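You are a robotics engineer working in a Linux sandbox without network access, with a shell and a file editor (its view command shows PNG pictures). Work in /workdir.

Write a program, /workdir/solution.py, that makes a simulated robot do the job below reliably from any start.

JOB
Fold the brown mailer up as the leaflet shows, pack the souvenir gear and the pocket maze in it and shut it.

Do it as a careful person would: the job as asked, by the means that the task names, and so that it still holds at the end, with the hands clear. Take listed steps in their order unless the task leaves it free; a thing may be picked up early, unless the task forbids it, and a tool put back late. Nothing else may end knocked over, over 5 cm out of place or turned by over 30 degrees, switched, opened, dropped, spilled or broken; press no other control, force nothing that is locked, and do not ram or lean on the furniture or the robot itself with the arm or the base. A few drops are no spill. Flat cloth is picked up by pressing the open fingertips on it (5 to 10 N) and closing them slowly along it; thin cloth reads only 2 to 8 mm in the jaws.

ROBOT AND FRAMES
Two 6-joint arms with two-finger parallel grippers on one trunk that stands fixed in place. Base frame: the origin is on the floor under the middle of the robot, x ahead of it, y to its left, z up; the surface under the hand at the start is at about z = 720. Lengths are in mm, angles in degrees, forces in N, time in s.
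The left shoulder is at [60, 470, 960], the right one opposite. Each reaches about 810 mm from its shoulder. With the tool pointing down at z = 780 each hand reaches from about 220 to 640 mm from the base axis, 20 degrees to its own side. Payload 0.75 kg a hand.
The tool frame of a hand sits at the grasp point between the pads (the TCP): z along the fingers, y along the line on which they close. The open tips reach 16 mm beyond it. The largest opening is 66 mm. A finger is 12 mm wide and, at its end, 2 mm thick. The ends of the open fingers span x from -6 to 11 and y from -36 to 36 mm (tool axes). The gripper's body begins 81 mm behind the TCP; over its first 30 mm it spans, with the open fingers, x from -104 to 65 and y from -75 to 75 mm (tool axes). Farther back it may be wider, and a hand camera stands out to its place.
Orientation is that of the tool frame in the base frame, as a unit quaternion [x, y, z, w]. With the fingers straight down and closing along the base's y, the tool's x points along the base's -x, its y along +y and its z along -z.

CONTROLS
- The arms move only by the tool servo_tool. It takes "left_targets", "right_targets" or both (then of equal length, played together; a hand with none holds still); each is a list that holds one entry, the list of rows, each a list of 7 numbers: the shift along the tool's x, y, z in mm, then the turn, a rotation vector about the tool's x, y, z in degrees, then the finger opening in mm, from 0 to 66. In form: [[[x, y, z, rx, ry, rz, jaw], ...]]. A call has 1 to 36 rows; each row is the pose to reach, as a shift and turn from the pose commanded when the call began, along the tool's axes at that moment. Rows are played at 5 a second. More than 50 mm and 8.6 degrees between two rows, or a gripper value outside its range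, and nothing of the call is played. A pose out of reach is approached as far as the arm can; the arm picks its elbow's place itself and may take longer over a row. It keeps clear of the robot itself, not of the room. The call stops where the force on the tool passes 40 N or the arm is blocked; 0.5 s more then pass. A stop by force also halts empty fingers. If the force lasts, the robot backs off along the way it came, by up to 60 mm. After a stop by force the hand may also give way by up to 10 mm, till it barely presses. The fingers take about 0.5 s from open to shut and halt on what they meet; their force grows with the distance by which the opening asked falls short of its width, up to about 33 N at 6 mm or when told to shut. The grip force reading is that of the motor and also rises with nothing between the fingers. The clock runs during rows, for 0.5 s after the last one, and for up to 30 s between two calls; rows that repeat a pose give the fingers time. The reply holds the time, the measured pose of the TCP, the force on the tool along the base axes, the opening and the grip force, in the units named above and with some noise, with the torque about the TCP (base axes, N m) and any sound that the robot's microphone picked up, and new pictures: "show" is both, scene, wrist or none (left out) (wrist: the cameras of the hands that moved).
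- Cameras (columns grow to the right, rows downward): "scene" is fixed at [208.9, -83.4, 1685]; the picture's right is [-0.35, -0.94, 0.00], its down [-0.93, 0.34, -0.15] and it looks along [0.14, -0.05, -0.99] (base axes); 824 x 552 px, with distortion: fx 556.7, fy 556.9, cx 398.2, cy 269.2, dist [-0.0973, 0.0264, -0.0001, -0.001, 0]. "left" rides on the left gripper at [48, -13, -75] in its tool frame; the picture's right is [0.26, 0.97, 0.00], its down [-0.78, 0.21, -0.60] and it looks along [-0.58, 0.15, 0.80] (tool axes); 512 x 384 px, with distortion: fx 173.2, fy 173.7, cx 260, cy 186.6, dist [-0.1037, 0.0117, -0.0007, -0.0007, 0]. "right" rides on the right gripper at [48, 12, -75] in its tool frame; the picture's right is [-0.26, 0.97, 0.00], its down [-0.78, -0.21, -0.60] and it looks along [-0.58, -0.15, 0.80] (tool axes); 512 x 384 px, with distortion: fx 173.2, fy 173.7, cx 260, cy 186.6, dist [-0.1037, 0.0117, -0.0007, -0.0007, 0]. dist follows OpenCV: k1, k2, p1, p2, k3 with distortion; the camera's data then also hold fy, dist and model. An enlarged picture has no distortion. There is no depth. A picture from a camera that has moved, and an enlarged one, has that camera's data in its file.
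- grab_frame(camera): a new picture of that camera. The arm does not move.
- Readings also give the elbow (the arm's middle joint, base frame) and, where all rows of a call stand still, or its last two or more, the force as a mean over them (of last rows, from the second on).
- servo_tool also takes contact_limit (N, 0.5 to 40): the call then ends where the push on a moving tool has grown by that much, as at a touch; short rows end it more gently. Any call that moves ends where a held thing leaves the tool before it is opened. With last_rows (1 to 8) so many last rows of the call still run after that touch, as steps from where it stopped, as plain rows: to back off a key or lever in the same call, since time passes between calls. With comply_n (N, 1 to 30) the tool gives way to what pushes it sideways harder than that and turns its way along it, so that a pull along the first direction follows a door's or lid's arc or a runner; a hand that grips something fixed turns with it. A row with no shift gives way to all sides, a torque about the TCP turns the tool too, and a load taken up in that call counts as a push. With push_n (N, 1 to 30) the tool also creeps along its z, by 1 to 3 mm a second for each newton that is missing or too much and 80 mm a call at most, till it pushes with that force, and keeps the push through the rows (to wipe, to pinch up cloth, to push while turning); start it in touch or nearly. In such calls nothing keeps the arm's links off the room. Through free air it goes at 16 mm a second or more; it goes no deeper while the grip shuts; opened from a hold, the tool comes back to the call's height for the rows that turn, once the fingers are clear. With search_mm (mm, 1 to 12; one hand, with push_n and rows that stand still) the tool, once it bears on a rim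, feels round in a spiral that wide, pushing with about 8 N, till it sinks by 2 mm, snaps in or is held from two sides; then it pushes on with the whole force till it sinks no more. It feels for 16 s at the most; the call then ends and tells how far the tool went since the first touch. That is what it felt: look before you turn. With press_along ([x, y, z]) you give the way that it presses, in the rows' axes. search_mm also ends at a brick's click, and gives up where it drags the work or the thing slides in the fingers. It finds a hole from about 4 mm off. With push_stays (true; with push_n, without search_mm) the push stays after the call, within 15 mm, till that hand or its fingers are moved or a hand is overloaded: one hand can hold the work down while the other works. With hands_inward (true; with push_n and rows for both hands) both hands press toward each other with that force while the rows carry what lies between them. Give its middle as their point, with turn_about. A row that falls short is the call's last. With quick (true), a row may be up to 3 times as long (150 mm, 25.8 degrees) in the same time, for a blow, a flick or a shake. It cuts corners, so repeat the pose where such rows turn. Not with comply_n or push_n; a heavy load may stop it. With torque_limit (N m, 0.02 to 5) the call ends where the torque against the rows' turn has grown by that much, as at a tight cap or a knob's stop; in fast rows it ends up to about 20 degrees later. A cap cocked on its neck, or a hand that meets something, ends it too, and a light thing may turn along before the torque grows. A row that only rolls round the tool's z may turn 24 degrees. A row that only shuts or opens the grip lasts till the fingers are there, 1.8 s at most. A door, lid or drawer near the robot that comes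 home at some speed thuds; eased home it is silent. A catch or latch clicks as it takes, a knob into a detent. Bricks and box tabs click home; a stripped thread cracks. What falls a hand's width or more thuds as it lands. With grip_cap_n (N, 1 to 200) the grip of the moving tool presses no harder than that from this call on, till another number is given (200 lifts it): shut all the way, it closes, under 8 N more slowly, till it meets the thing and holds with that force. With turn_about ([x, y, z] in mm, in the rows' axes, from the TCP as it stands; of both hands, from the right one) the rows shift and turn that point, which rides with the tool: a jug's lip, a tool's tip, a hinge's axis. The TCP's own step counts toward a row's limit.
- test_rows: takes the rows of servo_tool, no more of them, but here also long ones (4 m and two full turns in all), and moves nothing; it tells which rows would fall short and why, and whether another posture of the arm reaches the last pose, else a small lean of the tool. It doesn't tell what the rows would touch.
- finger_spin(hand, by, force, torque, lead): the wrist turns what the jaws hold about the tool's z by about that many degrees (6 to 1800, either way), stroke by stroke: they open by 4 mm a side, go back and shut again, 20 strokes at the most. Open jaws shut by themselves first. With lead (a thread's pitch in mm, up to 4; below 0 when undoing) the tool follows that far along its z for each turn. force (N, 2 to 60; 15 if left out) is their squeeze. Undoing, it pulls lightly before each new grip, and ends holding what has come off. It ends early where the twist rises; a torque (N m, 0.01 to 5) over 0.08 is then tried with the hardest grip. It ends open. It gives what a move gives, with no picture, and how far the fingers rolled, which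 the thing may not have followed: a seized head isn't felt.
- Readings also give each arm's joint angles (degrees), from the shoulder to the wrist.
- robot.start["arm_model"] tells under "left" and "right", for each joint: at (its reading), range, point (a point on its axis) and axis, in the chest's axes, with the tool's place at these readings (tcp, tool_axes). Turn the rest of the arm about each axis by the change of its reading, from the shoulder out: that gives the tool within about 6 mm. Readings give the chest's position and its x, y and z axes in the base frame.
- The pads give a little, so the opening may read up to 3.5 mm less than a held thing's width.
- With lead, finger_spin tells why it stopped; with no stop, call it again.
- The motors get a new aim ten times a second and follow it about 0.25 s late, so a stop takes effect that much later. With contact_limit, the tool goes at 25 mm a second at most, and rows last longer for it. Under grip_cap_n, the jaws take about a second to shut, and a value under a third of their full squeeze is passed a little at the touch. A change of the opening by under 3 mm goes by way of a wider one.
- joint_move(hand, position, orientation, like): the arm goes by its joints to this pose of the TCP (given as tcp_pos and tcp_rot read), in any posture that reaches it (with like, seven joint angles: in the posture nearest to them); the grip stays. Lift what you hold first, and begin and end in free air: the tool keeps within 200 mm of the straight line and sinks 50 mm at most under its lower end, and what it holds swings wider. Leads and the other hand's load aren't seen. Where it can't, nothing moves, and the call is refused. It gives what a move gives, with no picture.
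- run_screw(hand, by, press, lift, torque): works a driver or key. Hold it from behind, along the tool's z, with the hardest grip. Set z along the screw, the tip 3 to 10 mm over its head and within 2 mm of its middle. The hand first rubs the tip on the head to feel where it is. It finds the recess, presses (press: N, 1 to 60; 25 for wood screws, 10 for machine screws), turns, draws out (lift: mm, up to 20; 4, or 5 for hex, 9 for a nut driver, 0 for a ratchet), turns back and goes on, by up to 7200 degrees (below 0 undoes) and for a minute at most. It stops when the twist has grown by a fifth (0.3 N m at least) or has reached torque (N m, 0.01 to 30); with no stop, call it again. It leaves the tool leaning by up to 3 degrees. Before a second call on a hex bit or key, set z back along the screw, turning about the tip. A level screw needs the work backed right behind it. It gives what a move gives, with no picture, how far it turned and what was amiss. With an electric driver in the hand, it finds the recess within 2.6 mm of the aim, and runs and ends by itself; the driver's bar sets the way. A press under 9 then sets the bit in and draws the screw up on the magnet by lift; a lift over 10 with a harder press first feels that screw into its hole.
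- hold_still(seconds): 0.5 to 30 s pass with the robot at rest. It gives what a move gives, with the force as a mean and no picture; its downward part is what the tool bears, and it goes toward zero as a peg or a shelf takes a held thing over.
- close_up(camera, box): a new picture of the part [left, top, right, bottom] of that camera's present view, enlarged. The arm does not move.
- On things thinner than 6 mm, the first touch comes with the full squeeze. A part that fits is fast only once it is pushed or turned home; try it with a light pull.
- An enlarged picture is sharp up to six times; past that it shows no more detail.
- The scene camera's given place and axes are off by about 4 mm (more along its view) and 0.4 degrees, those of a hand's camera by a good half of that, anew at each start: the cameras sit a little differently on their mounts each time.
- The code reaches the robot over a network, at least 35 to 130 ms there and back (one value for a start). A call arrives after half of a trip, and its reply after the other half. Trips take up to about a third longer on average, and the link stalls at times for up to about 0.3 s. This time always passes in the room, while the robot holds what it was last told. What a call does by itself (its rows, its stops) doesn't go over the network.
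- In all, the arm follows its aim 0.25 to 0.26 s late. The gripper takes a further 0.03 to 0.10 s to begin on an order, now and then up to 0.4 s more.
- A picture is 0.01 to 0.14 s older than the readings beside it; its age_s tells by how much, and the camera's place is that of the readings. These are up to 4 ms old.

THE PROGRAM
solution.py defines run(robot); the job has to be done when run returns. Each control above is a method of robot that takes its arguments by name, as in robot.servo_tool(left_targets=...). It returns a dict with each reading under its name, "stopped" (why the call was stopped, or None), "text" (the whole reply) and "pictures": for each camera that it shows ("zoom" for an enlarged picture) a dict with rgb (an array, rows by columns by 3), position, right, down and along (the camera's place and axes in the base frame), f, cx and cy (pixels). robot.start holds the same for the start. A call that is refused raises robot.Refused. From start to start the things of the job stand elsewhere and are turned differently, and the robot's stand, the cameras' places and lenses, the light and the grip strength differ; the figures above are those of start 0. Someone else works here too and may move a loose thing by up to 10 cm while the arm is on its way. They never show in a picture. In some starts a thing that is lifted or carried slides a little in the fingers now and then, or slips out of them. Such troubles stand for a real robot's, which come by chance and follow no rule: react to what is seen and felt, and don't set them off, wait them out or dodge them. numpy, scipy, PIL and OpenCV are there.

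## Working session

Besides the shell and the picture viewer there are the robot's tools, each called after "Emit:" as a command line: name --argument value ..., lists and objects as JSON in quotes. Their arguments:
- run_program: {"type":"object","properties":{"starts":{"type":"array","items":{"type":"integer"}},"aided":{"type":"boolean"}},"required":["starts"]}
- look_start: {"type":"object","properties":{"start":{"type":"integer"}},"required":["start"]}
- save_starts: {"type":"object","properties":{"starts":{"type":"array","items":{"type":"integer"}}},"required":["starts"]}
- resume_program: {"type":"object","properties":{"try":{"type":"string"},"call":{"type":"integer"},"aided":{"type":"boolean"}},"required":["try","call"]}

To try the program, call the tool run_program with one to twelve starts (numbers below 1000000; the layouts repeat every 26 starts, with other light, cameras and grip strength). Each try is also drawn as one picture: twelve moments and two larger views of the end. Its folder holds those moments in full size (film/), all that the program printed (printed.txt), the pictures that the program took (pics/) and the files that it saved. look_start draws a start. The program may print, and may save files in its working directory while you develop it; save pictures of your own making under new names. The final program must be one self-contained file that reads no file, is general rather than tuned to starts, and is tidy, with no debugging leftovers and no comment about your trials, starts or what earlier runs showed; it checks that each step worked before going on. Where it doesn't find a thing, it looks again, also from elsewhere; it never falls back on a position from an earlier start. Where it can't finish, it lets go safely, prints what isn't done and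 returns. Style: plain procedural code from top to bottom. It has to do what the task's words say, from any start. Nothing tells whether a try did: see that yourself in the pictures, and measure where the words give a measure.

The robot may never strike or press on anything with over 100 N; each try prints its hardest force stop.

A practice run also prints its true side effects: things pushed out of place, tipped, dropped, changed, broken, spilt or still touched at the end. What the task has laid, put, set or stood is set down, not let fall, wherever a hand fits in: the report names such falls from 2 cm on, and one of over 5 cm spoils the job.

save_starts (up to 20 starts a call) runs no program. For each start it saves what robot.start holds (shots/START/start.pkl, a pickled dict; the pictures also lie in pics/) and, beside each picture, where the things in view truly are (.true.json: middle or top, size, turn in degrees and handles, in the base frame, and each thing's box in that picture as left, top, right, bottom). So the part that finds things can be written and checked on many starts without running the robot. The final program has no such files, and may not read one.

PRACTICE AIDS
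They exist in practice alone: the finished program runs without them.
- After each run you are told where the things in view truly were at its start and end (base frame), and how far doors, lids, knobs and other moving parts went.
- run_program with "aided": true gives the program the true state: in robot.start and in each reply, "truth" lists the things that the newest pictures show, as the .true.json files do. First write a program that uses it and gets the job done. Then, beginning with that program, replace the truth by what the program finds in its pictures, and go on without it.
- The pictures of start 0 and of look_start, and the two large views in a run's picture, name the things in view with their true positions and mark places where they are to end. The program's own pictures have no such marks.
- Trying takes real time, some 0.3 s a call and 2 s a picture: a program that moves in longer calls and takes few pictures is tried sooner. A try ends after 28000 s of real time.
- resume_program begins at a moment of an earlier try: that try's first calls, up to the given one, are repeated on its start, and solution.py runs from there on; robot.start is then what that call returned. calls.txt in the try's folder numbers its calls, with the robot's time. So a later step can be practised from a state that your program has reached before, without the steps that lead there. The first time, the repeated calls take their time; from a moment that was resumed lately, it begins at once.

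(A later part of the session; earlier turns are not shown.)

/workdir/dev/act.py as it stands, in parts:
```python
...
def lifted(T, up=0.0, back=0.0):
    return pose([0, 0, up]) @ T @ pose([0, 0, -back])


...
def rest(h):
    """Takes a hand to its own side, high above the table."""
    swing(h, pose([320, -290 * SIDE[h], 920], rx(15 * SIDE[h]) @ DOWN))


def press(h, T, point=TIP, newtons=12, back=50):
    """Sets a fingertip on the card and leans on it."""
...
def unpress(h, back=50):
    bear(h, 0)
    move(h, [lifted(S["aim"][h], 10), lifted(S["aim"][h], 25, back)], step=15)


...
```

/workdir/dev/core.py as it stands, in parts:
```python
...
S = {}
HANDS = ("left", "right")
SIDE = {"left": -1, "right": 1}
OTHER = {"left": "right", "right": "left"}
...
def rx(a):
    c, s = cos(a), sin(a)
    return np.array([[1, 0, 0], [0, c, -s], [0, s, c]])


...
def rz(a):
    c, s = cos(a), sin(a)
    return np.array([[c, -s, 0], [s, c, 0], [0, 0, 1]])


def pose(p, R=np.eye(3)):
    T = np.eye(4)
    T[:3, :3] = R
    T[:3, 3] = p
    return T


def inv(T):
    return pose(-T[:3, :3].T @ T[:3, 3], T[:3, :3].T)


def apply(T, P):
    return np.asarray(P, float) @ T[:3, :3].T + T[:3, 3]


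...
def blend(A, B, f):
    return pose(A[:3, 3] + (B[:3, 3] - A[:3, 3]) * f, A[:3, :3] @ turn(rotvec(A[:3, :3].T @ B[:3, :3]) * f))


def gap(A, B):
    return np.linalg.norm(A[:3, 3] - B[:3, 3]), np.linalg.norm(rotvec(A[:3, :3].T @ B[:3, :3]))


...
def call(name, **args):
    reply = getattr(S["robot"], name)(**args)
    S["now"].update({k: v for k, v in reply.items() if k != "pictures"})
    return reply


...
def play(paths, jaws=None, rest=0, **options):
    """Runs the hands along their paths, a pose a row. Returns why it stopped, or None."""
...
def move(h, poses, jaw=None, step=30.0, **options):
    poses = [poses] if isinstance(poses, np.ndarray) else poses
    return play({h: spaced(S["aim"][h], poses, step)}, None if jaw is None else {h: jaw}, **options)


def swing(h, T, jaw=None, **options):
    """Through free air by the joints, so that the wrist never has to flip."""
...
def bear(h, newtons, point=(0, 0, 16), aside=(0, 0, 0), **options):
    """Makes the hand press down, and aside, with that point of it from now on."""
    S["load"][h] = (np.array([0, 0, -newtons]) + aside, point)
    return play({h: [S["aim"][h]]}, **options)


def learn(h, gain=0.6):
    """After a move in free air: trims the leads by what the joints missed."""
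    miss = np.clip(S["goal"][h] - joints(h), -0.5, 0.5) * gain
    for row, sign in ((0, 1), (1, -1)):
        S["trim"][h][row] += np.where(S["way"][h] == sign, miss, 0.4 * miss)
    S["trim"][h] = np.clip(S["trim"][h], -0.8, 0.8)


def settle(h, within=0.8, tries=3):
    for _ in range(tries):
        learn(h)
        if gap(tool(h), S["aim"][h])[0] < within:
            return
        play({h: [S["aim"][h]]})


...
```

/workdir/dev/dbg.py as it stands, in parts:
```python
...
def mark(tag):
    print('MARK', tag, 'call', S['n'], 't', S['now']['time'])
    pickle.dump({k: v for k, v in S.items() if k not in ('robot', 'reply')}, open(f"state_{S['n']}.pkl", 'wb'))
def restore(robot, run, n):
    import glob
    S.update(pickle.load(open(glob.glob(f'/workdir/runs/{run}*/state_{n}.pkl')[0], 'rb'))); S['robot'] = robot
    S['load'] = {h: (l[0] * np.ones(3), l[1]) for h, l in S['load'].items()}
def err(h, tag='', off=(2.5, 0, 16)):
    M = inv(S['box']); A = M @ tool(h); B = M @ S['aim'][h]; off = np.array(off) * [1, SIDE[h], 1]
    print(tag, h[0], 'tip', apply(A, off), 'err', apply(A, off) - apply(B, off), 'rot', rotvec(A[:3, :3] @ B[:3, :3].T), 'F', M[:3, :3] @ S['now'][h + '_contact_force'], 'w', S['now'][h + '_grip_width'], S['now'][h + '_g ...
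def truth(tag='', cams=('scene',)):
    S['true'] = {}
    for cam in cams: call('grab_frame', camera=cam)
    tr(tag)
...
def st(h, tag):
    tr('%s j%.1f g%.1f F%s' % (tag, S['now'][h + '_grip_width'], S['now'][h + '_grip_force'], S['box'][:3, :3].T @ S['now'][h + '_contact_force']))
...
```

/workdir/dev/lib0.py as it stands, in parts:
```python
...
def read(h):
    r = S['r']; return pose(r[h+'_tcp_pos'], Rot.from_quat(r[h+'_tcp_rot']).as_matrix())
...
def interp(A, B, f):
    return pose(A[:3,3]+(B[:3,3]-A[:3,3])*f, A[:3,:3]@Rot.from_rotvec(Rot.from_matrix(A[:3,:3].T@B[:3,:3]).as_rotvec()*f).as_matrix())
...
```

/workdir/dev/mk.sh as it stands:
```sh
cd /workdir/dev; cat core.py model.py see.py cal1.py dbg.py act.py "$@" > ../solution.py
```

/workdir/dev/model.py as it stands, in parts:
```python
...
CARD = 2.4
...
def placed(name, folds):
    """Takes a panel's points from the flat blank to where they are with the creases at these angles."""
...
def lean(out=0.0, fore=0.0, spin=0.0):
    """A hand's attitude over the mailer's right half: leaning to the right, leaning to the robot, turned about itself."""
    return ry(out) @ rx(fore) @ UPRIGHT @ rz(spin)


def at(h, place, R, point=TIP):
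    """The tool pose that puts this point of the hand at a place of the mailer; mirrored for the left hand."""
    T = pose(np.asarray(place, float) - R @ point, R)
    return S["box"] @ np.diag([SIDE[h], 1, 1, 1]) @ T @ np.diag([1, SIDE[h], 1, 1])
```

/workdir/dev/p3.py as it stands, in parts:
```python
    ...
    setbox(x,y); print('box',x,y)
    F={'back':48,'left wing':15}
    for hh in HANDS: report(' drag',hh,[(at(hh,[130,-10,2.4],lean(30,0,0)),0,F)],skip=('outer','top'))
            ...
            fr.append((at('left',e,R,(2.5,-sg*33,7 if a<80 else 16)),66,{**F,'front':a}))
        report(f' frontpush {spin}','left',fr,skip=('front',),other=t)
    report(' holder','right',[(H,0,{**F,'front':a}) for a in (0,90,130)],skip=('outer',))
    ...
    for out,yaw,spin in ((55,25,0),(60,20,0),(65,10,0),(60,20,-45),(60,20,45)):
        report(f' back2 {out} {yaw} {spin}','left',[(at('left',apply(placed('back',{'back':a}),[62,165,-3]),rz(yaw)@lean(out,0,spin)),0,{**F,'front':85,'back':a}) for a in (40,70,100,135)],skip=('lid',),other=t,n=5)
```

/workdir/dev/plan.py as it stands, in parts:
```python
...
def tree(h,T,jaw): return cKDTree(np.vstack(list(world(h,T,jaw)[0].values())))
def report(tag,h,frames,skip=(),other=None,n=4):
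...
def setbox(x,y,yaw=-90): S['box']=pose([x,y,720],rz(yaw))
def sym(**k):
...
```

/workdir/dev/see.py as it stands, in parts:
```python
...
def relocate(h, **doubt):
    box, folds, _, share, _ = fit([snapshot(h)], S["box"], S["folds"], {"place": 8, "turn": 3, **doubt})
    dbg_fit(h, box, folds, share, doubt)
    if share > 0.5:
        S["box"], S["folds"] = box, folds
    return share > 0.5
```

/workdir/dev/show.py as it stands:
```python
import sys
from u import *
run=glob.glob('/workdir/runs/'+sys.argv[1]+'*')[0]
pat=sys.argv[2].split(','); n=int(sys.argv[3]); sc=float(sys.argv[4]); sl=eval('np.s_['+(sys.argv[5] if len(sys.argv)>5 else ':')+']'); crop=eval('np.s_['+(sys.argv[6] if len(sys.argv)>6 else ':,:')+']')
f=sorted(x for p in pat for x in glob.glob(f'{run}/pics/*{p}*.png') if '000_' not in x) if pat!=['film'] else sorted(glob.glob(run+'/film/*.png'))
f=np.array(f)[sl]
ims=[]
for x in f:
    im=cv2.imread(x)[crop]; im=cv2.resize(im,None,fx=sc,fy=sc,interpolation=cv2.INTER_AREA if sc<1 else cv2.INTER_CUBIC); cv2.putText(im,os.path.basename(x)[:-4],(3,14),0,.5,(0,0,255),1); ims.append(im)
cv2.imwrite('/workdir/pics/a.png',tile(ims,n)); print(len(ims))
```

View /workdir/pics/a.png

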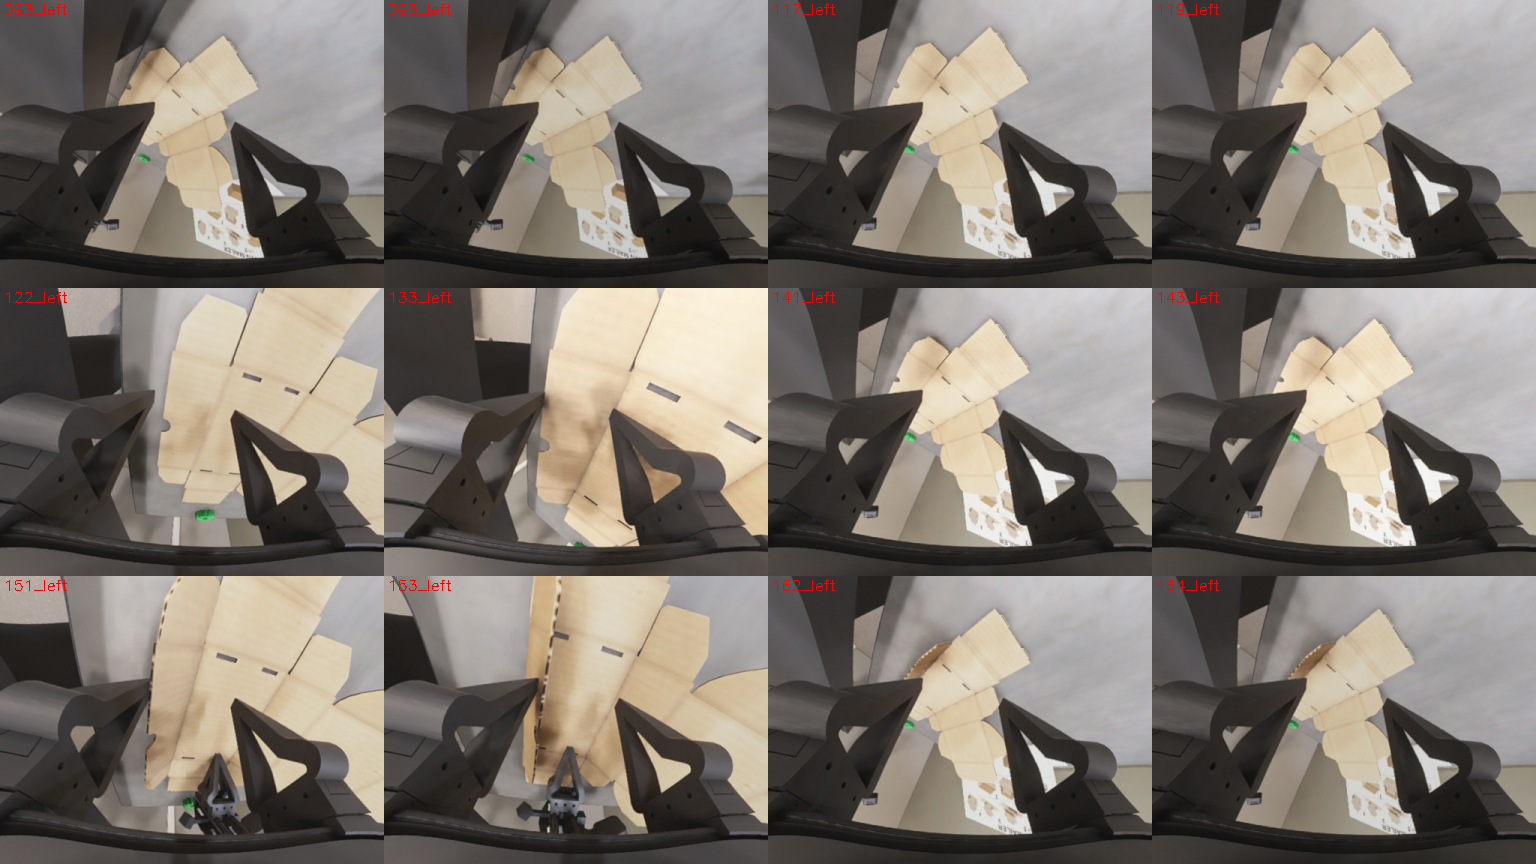

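```bash
cd /workdir/dev; cat > p4.py <<'EOF'
from plan import *
setbox(352,32)
F={'back':44,'left wing':15}
def front_pad(a, inset=0.0):
    R = rx(np.interp(a,[70,130],[8,0]))@lean(0,0,-90); sg=np.sign(R[1,1])
    deep = np.interp(a,[80,100],[0,9])
    e = apply(placed('front',{'front':a}),[50,-111.8+deep+inset,0])
    return at('left',e,R,(2.5,-sg*33,7+deep))
H=at('right',[66,22,2.4],lean(42,0,0)); t=tree('right',H,0)
report('frontpush','left',[(front_pad(a),66,{**F,'front':a}) for a in (14,40,70,100,130,150)],skip=('front',),other=t)
report(' holder','right',[(H,0,{**F,'front':a}) for a in (0,90,130,150)],skip=('outer',))
for u,out in ((150,35),(160,40),(175,40)):
    H=at('right',[u,-5,2.4],lean(out,0,0)); t=tree('right',H,0)
    report(f' holder2 {u}','right',[(H,0,{**F,'front':85,'back':a,'lid':5}) for a in (50,90,110,125,135,148)],skip=('outer','top','inner'))
for out,yaw,spin in ((55,25,0),(60,20,0),(65,10,0),(60,20,-45),(60,20,45),(50,20,90),(50,20,-90)):
    report(f' back2 {out} {yaw} {spin}','left',[(at('left',apply(placed('back',{'back':a}),[62,165,-3]),rz(yaw*np.interp(a,[100,148],[1,0]))@lean(out,0,spin)),0,{**F,'front':85,'back':a}) for a in (40,70,100,135,148)],skip=('lid',),other=t,n=5)
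for h in HANDS:
  for where,R in (((150,0,150),lean(20,0,90)),((150,0,150),lean(20,0,-90)),((200,0,120),lean(30,0,90)),((200,0,120),lean(30,0,-90))):
    T=at(h,where,R); report(f'look {h} {where}',h,[(T,66,{**F,'front':85,'back':85})]); print(apply(inv(S['box'])@T,[48,12*SIDE[h],-75]), (inv(S['box'])@T)[:3,:3]@[-.58,-.15*SIDE[h],.8])
EOF
python3 p4.py
```

```text
frontpush tip-back 13; rail-platform 15; d405-other 23; finger-lid 27; | q3 [100.  79.] q4 [-11.  -0.] q5min 40.0 q6 [-17. -39.]
 holder finger-right front ear 4; finger-front 5; d405-right wing 11; cam-right front ear 18; | q3 [99. 99.] q4 [83. 83.] q5min 30.0 q6 [-31. -31.]
 holder2 150 rail-right wing 14; finger-right back ear 22; q5 29; rail-table 35; | q3 [115. 115.] q4 [81. 81.] q5min 27.0 q6 [-36. -36.]
 holder2 160 rail-table 25; finger-right back ear 32; rail-right wing 35; q5 36; | q3 [118. 118.] q4 [92. 92.] q5min 32.0 q6 [-50. -50.]
 holder2 175 rail-table 25; q5 37; tip-right back ear 46; finger-right back ear 50; | q3 [120. 120.] q4 [92. 92.] q5min 33.0 q6 [-53. -53.]
 back2 55 25 0 finger-left wing 0; finger-front 7; finger-tuck 7; finger-left front ear 9; q2 15; | q3 [ 58. 126.] q4 [ 58. 111.] q5min 44.0 q6 [-25. -64.]
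 back2 60 20 0 finger-left wing 0; finger-front 6; finger-left front ear 7; finger-tuck 11; q2 18; | q3 [ 64. 127.] q4 [ 65. 115.] q5min 50.0 q6 [-29. -70.]
 back2 65 10 0 finger-left wing 0; finger-front 4; finger-left front ear 5; finger-tuck 17; q2 25; | q3 [ 76. 127.] q4 [ 78. 118.] q5min 56.0 q6 [-37. -74.]
 back2 60 20 -45 finger-left wing 0; tip-front 8; finger-left front ear 10; finger-tuck 11; q2 19; | q3 [ 65. 127.] q4 [ 65. 115.] q5min 50.0 q6 [ -74. -115.]
 back2 60 20 45 finger-left wing 0; tip-front 11; finger-tuck 12; finger-left front ear 13; q2 18; | q3 [ 65. 127.] q4 [ 65. 115.] q5min 50.0 q6 [ 16. -25.]
 back2 50 20 90 finger-left wing 0; finger-tuck 7; finger-front 9; finger-left front ear 10; q2 26; | q3 [ 66. 126.] q4 [ 56. 106.] q5min 38.0 q6 [67. 32.]
 back2 50 20 -90 finger-left wing 0; finger-tuck 7; finger-front 9; finger-left front ear 10; q6 19; | q3 [ 66. 125.] q4 [ 56. 105.] q5min 37.0 q6 [-112. -146.]
look left (150, 0, 150) tip-left wing 28; q6 54; q5 56; q3 58; | q3 [114. 114.] q4 [23. 23.] q5min 45.0 q6 [111. 111.]
[-138.4   12.   251.1] [-0.3 -0.1 -1. ]
look left (150, 0, 150) tip-left wing 28; q5 56; q3 59; finger-lid 72; | q3 [113. 113.] q4 [23. 23.] q5min 46.0 q6 [-68. -68.]
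[-223.9  -12.   220. ] [ 0.8  0.2 -0.6]
look left (200, 0, 120) q3 46; q5 48; tip-left wing 71; q5max 81; | q3 [126. 126.] q4 [46. 46.] q5min 40.0 q6 [79. 79.]
[-206.1   12.   221.6] [-0.1 -0.1 -1. ]
look left (200, 0, 120) q3 46; q5 48; q6 65; tip-left wing 71; | q3 [126. 126.] q4 [45. 45.] q5min 40.0 q6 [-100. -100.]
[-284.9  -12.   176.1] [ 0.9  0.2 -0.4]
look right (150, 0, 150) tip-right wing 36; q6 44; q5 57; q3 68; | q3 [104. 104.] q4 [20. 20.] q5min 46.0 q6 [121. 121.]
[138.4  12.  251.1] [ 0.3 -0.1 -1. ]
look right (150, 0, 150) tip-right wing 36; q5 58; q3 69; finger-lid 72; | q3 [103. 103.] q4 [20. 20.] q5min 47.0 q6 [-58. -58.]
[223.9 -12.  220. ] [-0.8  0.2 -0.6]
look right (200, 0, 120) q5 43; q3 53; tip-right wing 73; q6 76; | q3 [119. 119.] q4 [44. 44.] q5min 37.0 q6 [89. 89.]
[206.1  12.  221.6] [ 0.1 -0.1 -1. ]
look right (200, 0, 120) q5 43; q3 53; tip-right wing 73; q6 76; | q3 [119. 119.] q4 [44. 44.] q5min 37.0 q6 [-89. -89.]
[284.9 -12.  176.1] [-0.9  0.2 -0.4]
```

```bash
cd /workdir/dev; cat > act2.py <<'EOF'
def shift(goal, u=130, v=-10, out=30):
    start = S["box"]
    n = int(np.ceil(max(gap(start, goal)[0] / 8, gap(start, goal)[1] / 3, 2)))
    paths = {}
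    for h in HANDS:
        paths[h] = [blend(start, goal, i / n) @ inv(start) @ at(h, [u, v, CARD], lean(out)) for i in range(n + 1)]
        press(h, paths[h][0], newtons=10)
    play({h: paths[h][1:] for h in HANDS})
    for h in HANDS: bear(h, 0)
    for h in HANDS: unpress(h)
    S["box"] = goal
def look(h, tag, where=(150,-20,150), R=None, **doubt):
    swing(h,at(h,where,lean(20,0,-90) if R is None else R),jaw=66,rest=1); relocate(h,**doubt); truth(tag,('scene',h))
def front_pad(a, inset=0.0):
    R = rx(np.interp(a,[70,130],[8,0]))@lean(0,0,-90); sg=np.sign(R[1,1])
    deep = np.interp(a,[80,100],[0,9])
    e = apply(placed('front',{'front':a}),[50,-111.8+deep+inset,0])
    return at('left',e,R,(2.5,-sg*33,7+deep))
def front_push(a0, a1):
    h='left'
    press('right',at('right',[66,25,CARD],lean(42,0,0)),newtons=24)
    T=pose(S['box'][:3,:3]@[0,-7,0])@front_pad(a0)
    swing(h,lifted(T,60),jaw=66); move(h,lifted(T,25),step=15,rest=1); learn(h); relocate(h,front=3)
    T=pose(S['box'][:3,:3]@[0,-7,0])@front_pad(a0); move(h,T,step=15); settle(h)
    move(h,front_pad(a0,1),step=3); st(h,'touch')
    play({h:[front_pad(a,np.interp(a,[a0,a0+10,60,80],[1,2.5,2.5,0])) for a in np.arange(a0+2,82,3)]},rest=1); S['folds']['front']=72; relocate(h,front=10); st(h,'80'); err(h)
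    play({h:[front_pad(a) for a in np.arange(84,a1+1,4)]},show='both'); st(h,'top'); err(h)
    call('hold_still',seconds=6)
    play({h:[front_pad(a) for a in np.arange(a1-4,75,-5)]})
    move(h,lifted(S['aim'][h],50)); unpress('right')
def rod(a, off=3):
    return at('left',apply(placed('back',{'back':a}),[62,165,-off]),rz(np.interp(a,[100,148],[20,0]))@lean(55,0,45))
def back_push(a0,a1):
    h='left'
    press('right',at('right',[145,-5,CARD],lean(42,0,0)),newtons=24)
    swing(h,lifted(rod(a0,20),30,130),jaw=0); move(h,[lifted(rod(a0,20),0,90),rod(a0,20)],step=20); st(h,'under')
    play({h:[rod(a) for a in np.arange(a0,100,4)]},show='both'); st(h,'100')
    play({h:[rod(a) for a in np.arange(100,a1+1,4)]},show='both'); st(h,'top')
    call('hold_still',seconds=6)
    play({h:[rod(a) for a in np.arange(a1-4,70,-5)]})
    move(h,lifted(S['aim'][h],0,120)); unpress('right')
EOF
cat > e16.py <<'EOF'
def run(robot):
    restore(robot,'034',117)
    try:
        h='left'
        front_push(S['folds']['front'],148); rest('right'); S['folds']['front']=85; look(h,'pushed',front=15,back=3); rest(h); mark('front up')
        back_push(S['folds']['back'],144); rest('right'); S['folds']['back']=85; look(h,'pushed',front=3,back=15); rest(h); mark('back up')
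    except Failed as e: print(e)
EOF
sh mk.sh act2.py e16.py
```

```text
(no output)
```

Emit:
resume_program --try "034_start23" --call 117 --aided true

```text
start 23: the program ran to its end; ended at 307 s after 42 calls; force stops 0; side effects: none; picture: runs/035_start23/film.png
truly, at the start (base frame, mm): brown mailer middle [297.0, -27.0, 721.0], turned -95.0 degrees; souvenir gear middle [378.0, -250.0, 728.0], turned -75.0 degrees; brown mailer inside top [301.0, -27.0, 723.0], turned -95.0 degrees; pocket maze middle [591.0, -198.0, 728.0], turned 14.0 degrees; brown mailer left outer wall middle [308.0, 91.0, 721.0], turned to -0.0 degrees (shut 90.0, open 0.0); brown mailer left back ear middle [387.0, 73.0, 721.0], turned to 0.0 degrees (shut 90.0, open 0.0); brown mailer left wall top middle [311.0, 123.0, 721.0], turned to 0.0 degrees (shut 90.0, open 0.0); brown mailer left inner wall middle [314.0, 156.0, 721.0], turned to 0.0 degrees (shut 90.0, open 0.0); brown mailer back wall middle [379.0, -34.0, 721.0], turned to -0.0 degrees (shut 90.0, open 0.0); brown mailer left front ear middle [227.0, 88.0, 721.0], turned to -0.0 degrees (shut 90.0, open 0.0); brown mailer left lid wing middle [468.0, 56.0, 721.0], turned to 0.0 degrees (shut 90.0, open 0.0); brown mailer front wall middle [216.0, -19.0, 721.0], turned to 0.0 degrees (shut 90.0, open 0.0); brown mailer lid middle [459.0, -42.0, 721.0], turned to -0.0 degrees (shut 90.0, open 0.0); brown mailer right lid wing middle [450.0, -140.0, 721.0], turned to 0.0 degrees (shut 90.0, open 0.0); brown mailer right back ear middle [367.0, -142.0, 721.0], turned to 0.0 degrees (shut 90.0, open 0.0); brown mailer right inner wall middle [280.0, -209.0, 721.0], turned to 0.0 degrees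 (shut 90.0, open 0.0)
truly, at the end (base frame, mm): brown mailer middle [358.0, 35.0, 722.0], turned -91.0 degrees; souvenir gear middle [378.0, -250.0, 728.0], turned -75.0 degrees; brown mailer inside top [362.0, 35.0, 723.0], turned -91.0 degrees; brown mailer left lid wing middle [428.0, 132.0, 831.0], turned to 14.8 degrees (shut 90.0, open 0.0); brown mailer left inner wall middle [360.0, 218.0, 722.0], turned to -0.0 degrees (shut 90.0, open 0.0); brown mailer left front ear middle [303.0, 144.0, 749.0], turned to -2.8 degrees (shut 90.0, open 0.0); brown mailer left wall top middle [360.0, 186.0, 722.0], turned to 0.5 degrees (shut 90.0, open 0.0); brown mailer left outer wall middle [360.0, 153.0, 722.0], turned to 0.0 degrees (shut 90.0, open 0.0); brown mailer right inner wall middle [356.0, -148.0, 722.0], turned to -0.0 degrees (shut 90.0, open 0.0); brown mailer left back ear middle [418.0, 142.0, 749.0], turned to -1.1 degrees (shut 90.0, open 0.0); brown mailer right wall top middle [357.0, -116.0, 722.0], turned to 1.3 degrees (shut 90.0, open 0.0); brown mailer right lid wing middle [431.0, -64.0, 830.0], turned to 0.1 degrees (shut 90.0, open 0.0); purple plug middle [400.0, 468.0, 728.0], turned -90.0 degrees; brown mailer right front ear middle [300.0, -72.0, 749.0], turned to -2.8 degrees (shut 90.0, open 0.0); brown mailer tuck flap middle [446.0, 34.0, 905.0], turned to 0.4 degrees (shut 90.0, open 0.0); brown mailer right outer wall middle [357.0, -83.0, 722.0], turned to -0.0 degrees (shut 90.0, open 0.0)
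truly, parts that move: brown mailer left outer wall turns from 90 (shut) to 0 (open) degrees: -0 at the start, -0.1 to 0.3 on the way, 0 at the end; brown mailer left back ear turns from 90 (shut) to 0 (open) degrees: 0 at the start, -3.9 to 0.3 on the way, -1.1 at the end; brown mailer left wall top turns from 90 (shut) to 0 (open) degrees: 0 at the start, 0 to 0.7 on the way, 0.5 at the end; brown mailer left inner wall turns from 90 (shut) to 0 (open) degrees: 0 at the start, 0 to 0 on the way, -0 at the end; brown mailer back wall turns from 90 (shut) to 0 (open) degrees: -0 at the start, -0 to 97 on the way, 78 at the end; brown mailer left front ear turns from 90 (shut) to 0 (open) degrees: -0 at the start, -15.6 to 0.2 on the way, -2.8 at the end; brown mailer left lid wing turns from 90 (shut) to 0 (open) degrees: 0 at the start, 0 to 15.6 on the way, 14.8 at the end; brown mailer front wall turns from 90 (shut) to 0 (open) degrees: 0 at the start, 0 to 142.1 on the way, 83.1 at the end
  fit left 0.93 [354.8  30.8] -90.4 moved [1.3 4.3] f=10.0
touch j65.7 g0.1 F[-7.8 -4.3  2.3] TRUTH [356.0, 34.0, 721.0] -90.0 0 bw=43.4 fw=9.8
  fit left 0.91 [357.6  32.6] -91.3 moved [-1.8  2.8] f=70.8
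80 j65.7 g0.0 F[-8.5 -8.9  1.5] TRUTH [357.0, 34.0, 721.0] -91.0 0 bw=43.4 fw=72.0
 l tip [-47.5 -38.3  52.6] err [ 0.1 -4.7 -1.8] rot [-0.4  0.2 -0.6] F [-8.5 -8.9  1.5] w 65.7 0.0
top j65.7 g0.0 F[-11.4 -11.8   9.5] TRUTH [358.0, 34.0, 721.0] -91.0 0 bw=43.4 fw=140.0 lfe=-8.7 rfe=-8.7
 l tip [-47.   18.8  32.9] err [ 3.  -4.   3.9] rot [-0.5 -0.2 -0.9] F [-11.4 -11.8   9.5] w 65.7 0.0
  fit left 0.92 [357.7  35.7] -91.7 moved [-3.1 -0. ] f=81.3 b=42.1
pushed TRUTH [358.0, 35.0, 721.0] -91.0 0 bw=43.4 fw=83.1 lfe=-2.8 llw=14.5 rfe=-2.8
MARK front up call 140 t 260.4
under j0.0 g16.2 F[-4.  -7.2  3.3] TRUTH [358.0, 35.0, 722.0] -91.0 0 bw=46.3 fw=83.1 lfe=-2.8 llw=15.6 rfe=-2.8 rwt=1.3
100 j0.0 g15.7 F[ 3.6 10.  -4. ] TRUTH [358.0, 35.0, 724.0] -91.0 2 bw=97.0 lfe=-2.8 llw=14.8 l=3.3 rfe=-2.8 row=1.7 rwt=1.3
top j0.0 g15.8 F[-0.6  2.1  4.8] TRUTH [358.0, 35.0, 722.0] -91.0 0 fw=83.1 lbe=-0.9 lfe=-2.8 llw=14.8 l=8.7 rbe=-1.4 rfe=-2.8 rwt=1.3
  fit left 0.94 [358.3  35.8] -91.3 moved [-0.1  0.6] f=80.9 b=77.7
pushed TRUTH [358.0, 35.0, 722.0] -91.0 0 bw=78.0 fw=83.1 lbe=-1.1 lfe=-2.8 llw=14.8 l=1.3 rwt=1.3
MARK back up call 159 t 307.2
```

```bash
cd /workdir/dev; cat >> act2.py <<'EOF'
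def ear_tip(h, end, a, off=0.0, out=45, yaw=0, spin=0):
    F = placed(f'right {end} ear', {**S['folds'], f'right {end} ear': a}); sg = 1 if end == 'back' else -1
    p = apply(F, [85 + 40, sg * 63, -off - 2 - 4 * abs(F[1, 2])])
    return at(h, [p[0], p[1], max(p[2], 9)], rz(yaw) @ lean(out, 0, spin))
def fold_ear(h, end, top=145):
    name = f'{h} {end} ear'; a0 = S['folds'].get(name, 0)
    yaw = lambda a: np.interp(a, [90, 145], [0, -12 if end == 'back' else 8])
    T = ear_tip(h, end, a0, 10)
    swing(h, lifted(T, 0, 90), jaw=0); move(h, T, step=15); learn(h); st(h, 'at')
    play({h: [ear_tip(h, end, a, yaw=yaw(a)) for a in np.arange(a0, 46, 4)]}, show='wrist'); st(h, '45')
    play({h: [ear_tip(h, end, a, yaw=yaw(a)) for a in np.arange(50, top + 1, 5)]}, show='wrist'); st(h, 'top'); err(h)
    call('hold_still', seconds=5)
    play({h: [ear_tip(h, end, a, yaw=yaw(a)) for a in np.arange(top - 5, 74, -7)]})
    move(h, lifted(S['aim'][h], 10, 70)); S['folds'][name] = 85
EOF
cat > p5.py <<'EOF'
from plan import *
exec(open('act2.py').read())
setbox(358,35)
F={'back':78,'left wing':15,'front':83}; S['folds']=F
for h in HANDS:
  o=OTHER[h]
  for place,R in (([55,-5,2.4],lean(30,0,0)),([45,-10,2.4],lean(20,5,0)),([45,-10,2.4],lean(20,5,-90)),([45,-10,2.4],lean(20,5,90))):
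    H=at(o,place,R); report(f'holder {o} {place}',o,[(H,0,{**F,**sym(front_ear=a,back_ear=a)}) for a in (0,85)])
  t=tree(o,H,0)
  for end in ('front','back'):
    for spin in (0,-90,90):
      yaw = lambda a: np.interp(a, [90, 145], [0, -12 if end == 'back' else 8])
      report(f'{h} {end} {spin}',h,[(ear_tip(h,end,a,yaw=yaw(a),spin=spin),0,{**F,f'{h} {end} ear':a}) for a in (0,30,60,90,120,145)],other=t,skip=(end+' ear',),n=6)
EOF
python3 p5.py
```

```text
holder right [55, -5, 2.4] d405-right wing 0; finger-right back ear 0; finger-right front ear 0; d405-lid 14; | q3 [94. 94.] q4 [48. 48.] q5min 26.0 q6 [8. 8.]
holder right [45, -10, 2.4] d405-lid 0; d405-right wing 0; finger-right front ear 0; d405-tuck 3; | q3 [88. 88.] q4 [15. 15.] q5min 28.0 q6 [43. 43.]
holder right [45, -10, 2.4] finger-right front ear 0; finger-right back ear 5; rail-right wing 13; rail-lid 14; | q3 [88. 88.] q4 [15. 15.] q5min 28.0 q6 [-46. -46.]
holder right [45, -10, 2.4] finger-right front ear 0; finger-right back ear 5; rail-right wing 12; rail-lid 14; | q3 [89. 89.] q4 [16. 16.] q5min 28.0 q6 [133. 133.]
left front 0 d405-left wing 0; finger-front 14; rail-table 23; rail-left inner 25; d405-lid 29; rail-left top 29; | q3 [133. 113.] q4 [110.  89.] q5min 36.0 q6 [-72. -50.]
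left front -90 rail-left wing 0; q6 3; finger-front 15; rail-left back ear 17; rail-lid 22; cam-table 30; | q3 [133. 114.] q4 [110.  89.] q5min 36.0 q6 [-162. -140.]
left front 90 rail-left wing 0; d405-table 11; d405-left inner 13; finger-front 15; rail-left back ear 16; rail-lid 25; | q3 [133. 114.] q4 [111.  90.] q5min 36.0 q6 [17. 39.]
left back 0 motor-left wing 7; rail-left wing 10; cam-left front ear 14; finger-left wing 17; finger-back 20; finger-lid 21; | q3 [108. 113.] q4 [ 81. 108.] q5min 29.0 q6 [-46. -51.]
left back -90 rail-left wing 0; rail-left front ear 16; finger-back 21; finger-lid 21; finger-left wing 23; q6 24; | q3 [109. 114.] q4 [ 81. 108.] q5min 28.0 q6 [-136. -141.]
left back 90 rail-left wing 0; d405-table 10; rail-left front ear 15; d405-left inner 15; cam-left wing 17; finger-left wing 18; | q3 [109. 114.] q4 [ 81. 110.] q5min 29.0 q6 [43. 37.]
holder left [55, -5, 2.4] d405-left wing 0; finger-left back ear 0; finger-left front ear 0; d405-lid 14; | q3 [107. 107.] q4 [61. 61.] q5min 25.0 q6 [-12. -12.]
holder left [45, -10, 2.4] d405-left wing 0; d405-lid 0; finger-left front ear 0; d405-tuck 4; | q3 [104. 104.] q4 [25. 25.] q5min 22.0 q6 [28. 28.]
holder left [45, -10, 2.4] finger-left front ear 0; finger-left back ear 5; rail-left wing 8; rail-lid 14; | q3 [104. 104.] q4 [25. 25.] q5min 21.0 q6 [-61. -61.]
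holder left [45, -10, 2.4] finger-left front ear 0; finger-left back ear 5; rail-left wing 6; rail-lid 14; | q3 [105. 105.] q4 [26. 26.] q5min 21.0 q6 [117. 117.]
right front 0 d405-right wing 0; finger-front 14; rail-table 23; rail-right inner 25; d405-lid 29; rail-right top 29; | q3 [123. 102.] q4 [113.  85.] q5min 32.0 q6 [-63. -37.]
right front -90 rail-right wing 8; q6 12; finger-front 15; rail-right back ear 17; rail-lid 22; cam-table 30; | q3 [123. 102.] q4 [113.  85.] q5min 31.0 q6 [-153. -127.]
right front 90 rail-right wing 8; d405-table 11; d405-right inner 13; finger-front 15; rail-right back ear 16; rail-lid 25; | q3 [124. 103.] q4 [114.  86.] q5min 32.0 q6 [26. 52.]
right back 0 d405-right wing 6; rail-right wing 10; cam-right front ear 14; finger-back 20; finger-lid 21; rail-table 22; | q3 [100. 102.] q4 [ 81. 103.] q5min 23.0 q6 [-37. -38.]
right back -90 rail-right wing 0; rail-right front ear 16; finger-back 21; finger-lid 21; q5 22; d405-right wing 25; | q3 [100. 102.] q4 [ 81. 103.] q5min 23.0 q6 [-127. -128.]
right back 90 rail-right wing 0; d405-table 10; rail-right front ear 15; d405-right inner 15; cam-right wing 17; finger-back 21; | q3 [100. 102.] q4 [ 82. 104.] q5min 23.0 q6 [52. 50.]
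```

```bash
cd /workdir/dev; cat > p5.py <<'EOF'
from plan import *
import itertools
exec(open('act2.py').read())
setbox(356,33)
for back in (80,88):
 F={'back':back,'left wing':15,'front':84}; S['folds']=F
 for end in ('front','back'):
  for angs in ((0,30),(60,90),(120,145)):
    res=[]
    for out,yaw,spin in itertools.product((40,46),(-30,-15,0,15),(-60,-30,0,30)):
        c=min(report(None,h,[(ear_tip(h,end,a,yaw=yaw,spin=spin,out=out),0,{**F,f'{h} {end} ear':a}) for a in angs],skip=(end+' ear',)) for h in HANDS)
        res.append((round(c),out,yaw,spin))
    print(back,end,angs,sorted(res)[::-1][:7])
EOF
time python3 p5.py
```

```text
80 front (0, 30) [(32, 40, 15, 30), (31, 40, 15, -60), (30, 40, 0, 30), (30, 40, 0, 0), (30, 40, 0, -60), (26, 46, 15, -60), (26, 46, 0, -60)]
80 front (60, 90) [(24, 46, -15, 30), (23, 46, 0, 0), (23, 46, -15, 0), (22, 46, -15, -60), (20, 46, -15, -30), (19, 40, 0, 30), (17, 40, 15, 30)]
80 front (120, 145) [(10, 46, 15, 30), (6, 46, 0, -60), (5, 46, 15, -60), (5, 46, 0, 30), (5, 40, 0, -60), (4, 40, 0, 30), (0, 46, 15, 0)]
80 back (0, 30) [(25, 46, 0, -60), (25, 46, -15, -60), (22, 46, 15, -60), (21, 46, 15, -30), (21, 46, 0, -30), (21, 46, -15, -30), (21, 40, -15, -60)]
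80 back (60, 90) [(21, 46, -15, 0), (18, 46, -15, -30), (16, 46, -15, -60), (16, 40, -15, 0), (15, 46, 0, 0), (14, 40, 0, 0), (10, 40, -15, -30)]
80 back (120, 145) [(7, 46, -15, 0), (4, 46, -30, 0), (0, 46, 15, 30), (0, 46, 15, 0), (0, 46, 15, -30), (0, 46, 15, -60), (0, 46, 0, 30)]
88 front (0, 30) [(30, 40, 0, 30), (30, 40, 0, 0), (26, 46, 0, -60), (23, 40, 15, 0), (22, 46, 0, -30), (22, 40, 15, 30), (21, 46, 15, 0)]
88 front (60, 90) [(23, 46, 0, 0), (23, 46, -15, 0), (17, 46, -15, -30), (17, 40, 0, 0), (16, 46, -15, -60), (16, 40, -15, 0), (11, 46, 15, 0)]
88 front (120, 145) [(5, 46, 0, 30), (4, 40, 0, 30), (0, 46, 15, 30), (0, 46, 15, 0), (0, 46, 15, -30), (0, 46, 15, -60), (0, 46, 0, 0)]
88 back (0, 30) [(26, 46, 0, -60), (26, 46, -15, -60), (23, 46, 15, -60), (19, 40, -15, -60), (17, 46, 15, -30), (17, 40, 0, -60), (16, 46, -15, 30)]
88 back (60, 90) [(16, 46, -15, -30), (9, 46, -15, -60), (7, 46, 0, -30), (6, 46, -15, 0), (5, 46, 15, -30), (5, 46, -30, 0), (5, 46, -30, -30)]
88 back (120, 145) [(1, 46, -15, 0), (1, 46, -30, 0), (0, 46, 15, 30), (0, 46, 15, 0), (0, 46, 15, -30), (0, 46, 15, -60), (0, 46, 0, 30)]
real	0m25.305s
user	0m25.263s
sys	0m0.226s
```

```bash
cd /workdir/dev; python3 - <<'EOF'
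s=open('act2.py').read()
i=s.index('def fold_ear')
s=s[:i]+'''def fold_ear(h, end, top=145):
    name = f'{h} {end} ear'; a0 = S['folds'].get(name, 0)
    def tip(a, off=0):
        if end == 'front': return ear_tip(h, end, a, off, 46, np.interp(a, [90, 145], [0, 8]), np.interp(a, [90, 120], [0, 30]))
        return ear_tip(h, end, a, off, 46, np.interp(a, [0, 60], [-5, -16]), np.interp(a, [60, 110], [-35, 0]))
    T = tip(a0, 10)
    swing(h, lifted(T, 0, 90), jaw=0); move(h, T, step=15); learn(h); st(h, 'at')
    play({h: [tip(a) for a in np.arange(a0, 46, 4)]}, show='wrist'); st(h, '45')
    play({h: [tip(a) for a in np.arange(50, top + 1, 5)]}, show='wrist'); st(h, 'top'); err(h)
    call('hold_still', seconds=5)
    play({h: [tip(a) for a in np.arange(top - 5, 74, -7)]})
    move(h, lifted(S['aim'][h], 10, 70)); S['folds'][name] = 85
def hold(h):
    press(h,at(h,[140,-5,CARD],lean(42,0,0)),newtons=22)
'''
open('act2.py','w').write(s)
EOF
cat > e17.py <<'EOF'
def run(robot):
    restore(robot,'035',159)
    try:
        for h in ('left','right'):
            hold(OTHER[h])
            for end in ('front','back'): fold_ear(h,end)
            unpress(OTHER[h]); look(h,'ears',front=4,back=4,**{h+' front ear':15,h+' back ear':15}); mark('ears')
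        rest('left'); rest('right'); truth('end'); mark('ears done')
    except Failed as e: print(e)
EOF
sh mk.sh act2.py e17.py
```

```text
(no output)
```

Emit:
resume_program --try "035_start23" --call 159 --aided true

```text
start 23: the program ran to its end; ended at 428 s after 51 calls; force stops 0; side effects: none; picture: runs/036_start23/film.png
truly, at the start (base frame, mm): brown mailer middle [297.0, -27.0, 721.0], turned -95.0 degrees; souvenir gear middle [378.0, -250.0, 728.0], turned -75.0 degrees; brown mailer inside top [301.0, -27.0, 723.0], turned -95.0 degrees; pocket maze middle [591.0, -198.0, 728.0], turned 14.0 degrees; brown mailer left outer wall middle [308.0, 91.0, 721.0], turned to -0.0 degrees (shut 90.0, open 0.0); brown mailer left back ear middle [387.0, 73.0, 721.0], turned to 0.0 degrees (shut 90.0, open 0.0); brown mailer left wall top middle [311.0, 123.0, 721.0], turned to 0.0 degrees (shut 90.0, open 0.0); brown mailer left inner wall middle [314.0, 156.0, 721.0], turned to 0.0 degrees (shut 90.0, open 0.0); brown mailer back wall middle [379.0, -34.0, 721.0], turned to -0.0 degrees (shut 90.0, open 0.0); brown mailer left front ear middle [227.0, 88.0, 721.0], turned to -0.0 degrees (shut 90.0, open 0.0); brown mailer left lid wing middle [468.0, 56.0, 721.0], turned to 0.0 degrees (shut 90.0, open 0.0); brown mailer front wall middle [216.0, -19.0, 721.0], turned to 0.0 degrees (shut 90.0, open 0.0); brown mailer lid middle [459.0, -42.0, 721.0], turned to -0.0 degrees (shut 90.0, open 0.0); brown mailer right lid wing middle [450.0, -140.0, 721.0], turned to 0.0 degrees (shut 90.0, open 0.0); brown mailer right back ear middle [367.0, -142.0, 721.0], turned to 0.0 degrees (shut 90.0, open 0.0); brown mailer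 right inner wall middle [280.0, -209.0, 721.0], turned to 0.0 degrees (shut 90.0, open 0.0)
truly, at the end (base frame, mm): brown mailer middle [360.0, 35.0, 722.0], turned -91.0 degrees; souvenir gear middle [378.0, -250.0, 728.0], turned -75.0 degrees; brown mailer inside top [364.0, 35.0, 723.0], turned -91.0 degrees; pocket maze middle [591.0, -198.0, 728.0], turned 14.0 degrees; brown mailer left inner wall middle [362.0, 218.0, 722.0], turned to -0.0 degrees (shut 90.0, open 0.0); brown mailer left lid wing middle [442.0, 132.0, 828.0], turned to 14.7 degrees (shut 90.0, open 0.0); brown mailer left wall top middle [362.0, 186.0, 722.0], turned to 1.3 degrees (shut 90.0, open 0.0); brown mailer left front ear middle [324.0, 124.0, 754.0], turned to 82.3 degrees (shut 90.0, open 0.0); brown mailer right inner wall middle [358.0, -148.0, 722.0], turned to -0.0 degrees (shut 90.0, open 0.0); brown mailer left outer wall middle [362.0, 153.0, 722.0], turned to -0.0 degrees (shut 90.0, open 0.0); brown mailer left back ear middle [401.0, 123.0, 755.0], turned to 81.1 degrees (shut 90.0, open 0.0); brown mailer right wall top middle [358.0, -116.0, 722.0], turned to 1.1 degrees (shut 90.0, open 0.0); brown mailer right lid wing middle [444.0, -64.0, 827.0], turned to 0.1 degrees (shut 90.0, open 0.0); purple plug middle [400.0, 468.0, 728.0], turned -90.0 degrees; brown mailer right outer wall middle [359.0, -83.0, 722.0], turned to 0.0 degrees (shut 90.0, open 0.0); brown mailer right front ear middle [322.0, -50.0, 754.0], turned to 86.9 degrees (shut 90.0, open 0.0)
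truly, parts that move: brown mailer left outer wall turns from 90 (shut) to 0 (open) degrees: -0 at the start, -0.2 to 0.3 on the way, -0 at the end; brown mailer left back ear turns from 90 (shut) to 0 (open) degrees: 0 at the start, -4.2 to 139.8 on the way, 81.1 at the end; brown mailer left wall top turns from 90 (shut) to 0 (open) degrees: 0 at the start, 0 to 1.4 on the way, 1.3 at the end; brown mailer left inner wall turns from 90 (shut) to 0 (open) degrees: 0 at the start, 0 to 0 on the way, -0 at the end; brown mailer back wall turns from 90 (shut) to 0 (open) degrees: -0 at the start, -0 to 97.3 on the way, 72 at the end; brown mailer left front ear turns from 90 (shut) to 0 (open) degrees: -0 at the start, -14.7 to 141.4 on the way, 82.3 at the end; brown mailer left lid wing turns from 90 (shut) to 0 (open) degrees: 0 at the start, 0 to 15.6 on the way, 14.7 at the end; brown mailer front wall turns from 90 (shut) to 0 (open) degrees: 0 at the start, 0 to 141.9 on the way, 76.7 at the end
-1.1 lfe=-1.2 llw=14.8 l=1.4 rbe=-1.1 rfe=-1.2 rwt=1.3
45 j0.0 g16.3 F[-3.5 -6.3  4. ] TRUTH [359.0, 36.0, 722.0] -91.0 0 fw=83.2 lbe=-1.0 lfe=40.0 llw=14.8 rbe=-1.0 rfe=-1.2 rwt=1.3
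top j0.0 g16.2 F[-4.6 -4.   4. ] TRUTH [359.0, 36.0, 721.0] -91.0 0 bw=78.3 fw=77.8 lbe=-1.0 lfe=140.7 llw=14.8 rbe=-1.0 rfe=-1.2 rwt=1.3
 l tip [-57.1 -24.4  15.7] err [-1.2  1.8 -0.5] rot [-0.3  0.3  0.5] F [-4.6 -4.   4. ] w 0.0 16.2
at j0.0 g16.8 F[-2.3 -4.4  4.8] TRUTH [359.0, 36.0, 721.0] -91.0 0 bw=78.3 fw=77.5 lbe=-1.0 lfe=82.4 llw=14.8 rbe=-1.0 rfe=-1.2 rwt=1.3
45 j0.0 g16.1 F[ 1.4  7.4 -6.6] TRUTH [359.0, 36.0, 722.0] -91.0 1 bw=78.2 lbe=38.8 lfe=82.4 llw=14.8 rbe=-1.0 rfe=-1.2 rwt=1.3
top j0.0 g16.2 F[-5.3 -5.5  3.4] TRUTH [359.0, 36.0, 721.0] -91.0 0 bw=75.2 fw=77.4 lbe=137.9 lfe=82.4 llw=14.8 rbe=-1.0 rfe=-1.1 rwt=1.3
 l tip [-58.2  26.3  16.7] err [-2.3 -0.8 -0.8] rot [-0.4  0.1  0.1] F [-5.3 -5.5  3.4] w 0.0 16.2
  fit left 0.97 [359.9  36.3] -91.4 moved [-0.6  1.6] f=76.1 b=74.0 lfe=105.0 lbe=98.9
ears TRUTH [360.0, 36.0, 722.0] -91.0 0 lbe=81.2 lfe=82.3 llw=14.7 l=1.2 rbe=-1.0 rfe=-1.1 rwt=1.3
MARK ears call 183 t 364.7
at j0.0 g16.2 F[ 6.8 -3.5  4.4] TRUTH [360.0, 36.0, 721.0] -91.0 0 bw=74.5 fw=77.4 lbe=81.2 lfe=82.3 llw=14.7 lwt=1.3 rbe=-1.0 rwt=1.3
45 j0.0 g15.8 F[ 5.8 -6.7  4.2] TRUTH [360.0, 36.0, 722.0] -91.0 0 fw=87.6 lbe=81.2 lfe=82.3 llw=14.7 lwt=1.4 rbe=-1.0 rfe=41.9 rwt=1.2
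top j0.0 g16.1 F[ 5.8 -5.2  3.3] TRUTH [360.0, 36.0, 721.0] -91.0 0 bw=74.5 fw=76.8 lbe=81.2 lfe=82.3 llw=14.7 lwt=1.4 rbe=-1.0 rfe=148.0 rwt=1.2
 r tip [ 54.9 -26.9  18.8] err [-1.   0.7  0.6] rot [-0.4  0.1 -0.2] F [ 5.8 -5.2  3.3] w 0.0 16.1
at j0.0 g15.6 F[ 8.1 -5.1  6.5] TRUTH [360.0, 35.0, 721.0] -91.0 0 bw=74.3 fw=76.7 lbe=81.1 lfe=82.3 llw=14.7 lwt=1.4 rbe=-3.1 rfe=86.9 rwt=1.2
45 j0.0 g15.5 F[-4.   7.6 -6.7] TRUTH [360.0, 35.0, 722.0] -91.0 0 bw=74.9 lbe=81.1 lfe=82.3 llw=14.7 lwt=1.4 rbe=47.3 rfe=86.9 rwt=1.1
top j0.0 g15.6 F[ 7.9 -5.   4.4] TRUTH [360.0, 35.0, 721.0] -91.0 0 bw=74.8 fw=76.7 lbe=81.1 lfe=82.3 lwt=1.4 rbe=144.2 rfe=86.9 rwt=1.1
 r tip [53.9 26.9 17.9] err [-2.  -1.4 -1.2] rot [-0.2  0.1  0.1] F [ 7.9 -5.   4.4] w 0.0 15.6
  fit right 0.94 [360.4  34.1] -91.0 moved [2.2 0.5] f=74.9 b=71.7 rfe=106.2 rbe=97.6
ears TRUTH [360.0, 35.0, 722.0] -91.0 0 lbe=81.1 lfe=82.3 llw=14.7 lwt=1.3 rbe=84.8 rfe=86.9 rwt=1.1
MARK ears call 207 t 420.9
end TRUTH [360.0, 35.0, 722.0] -91.0 0 lbe=81.1 lfe=82.3 llw=14.7 lwt=1.3 rfe=86.9 rwt=1.1
MARK ears done call 210 t 428.2
```

```bash
cd /workdir/dev; ls ../runs/036_start23/pics | grep png | tr '\n' ' '; python3 show.py 036 right 3 1.0 -6: 
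```

```text
202_left.png 203_left.png 210_left.png 211_left.png 219_left.png 220_scene.png 221_left.png 228_right.png 229_right.png 236_right.png 237_right.png 245_right.png 246_scene.png 247_right.png 250_scene.png 6
```

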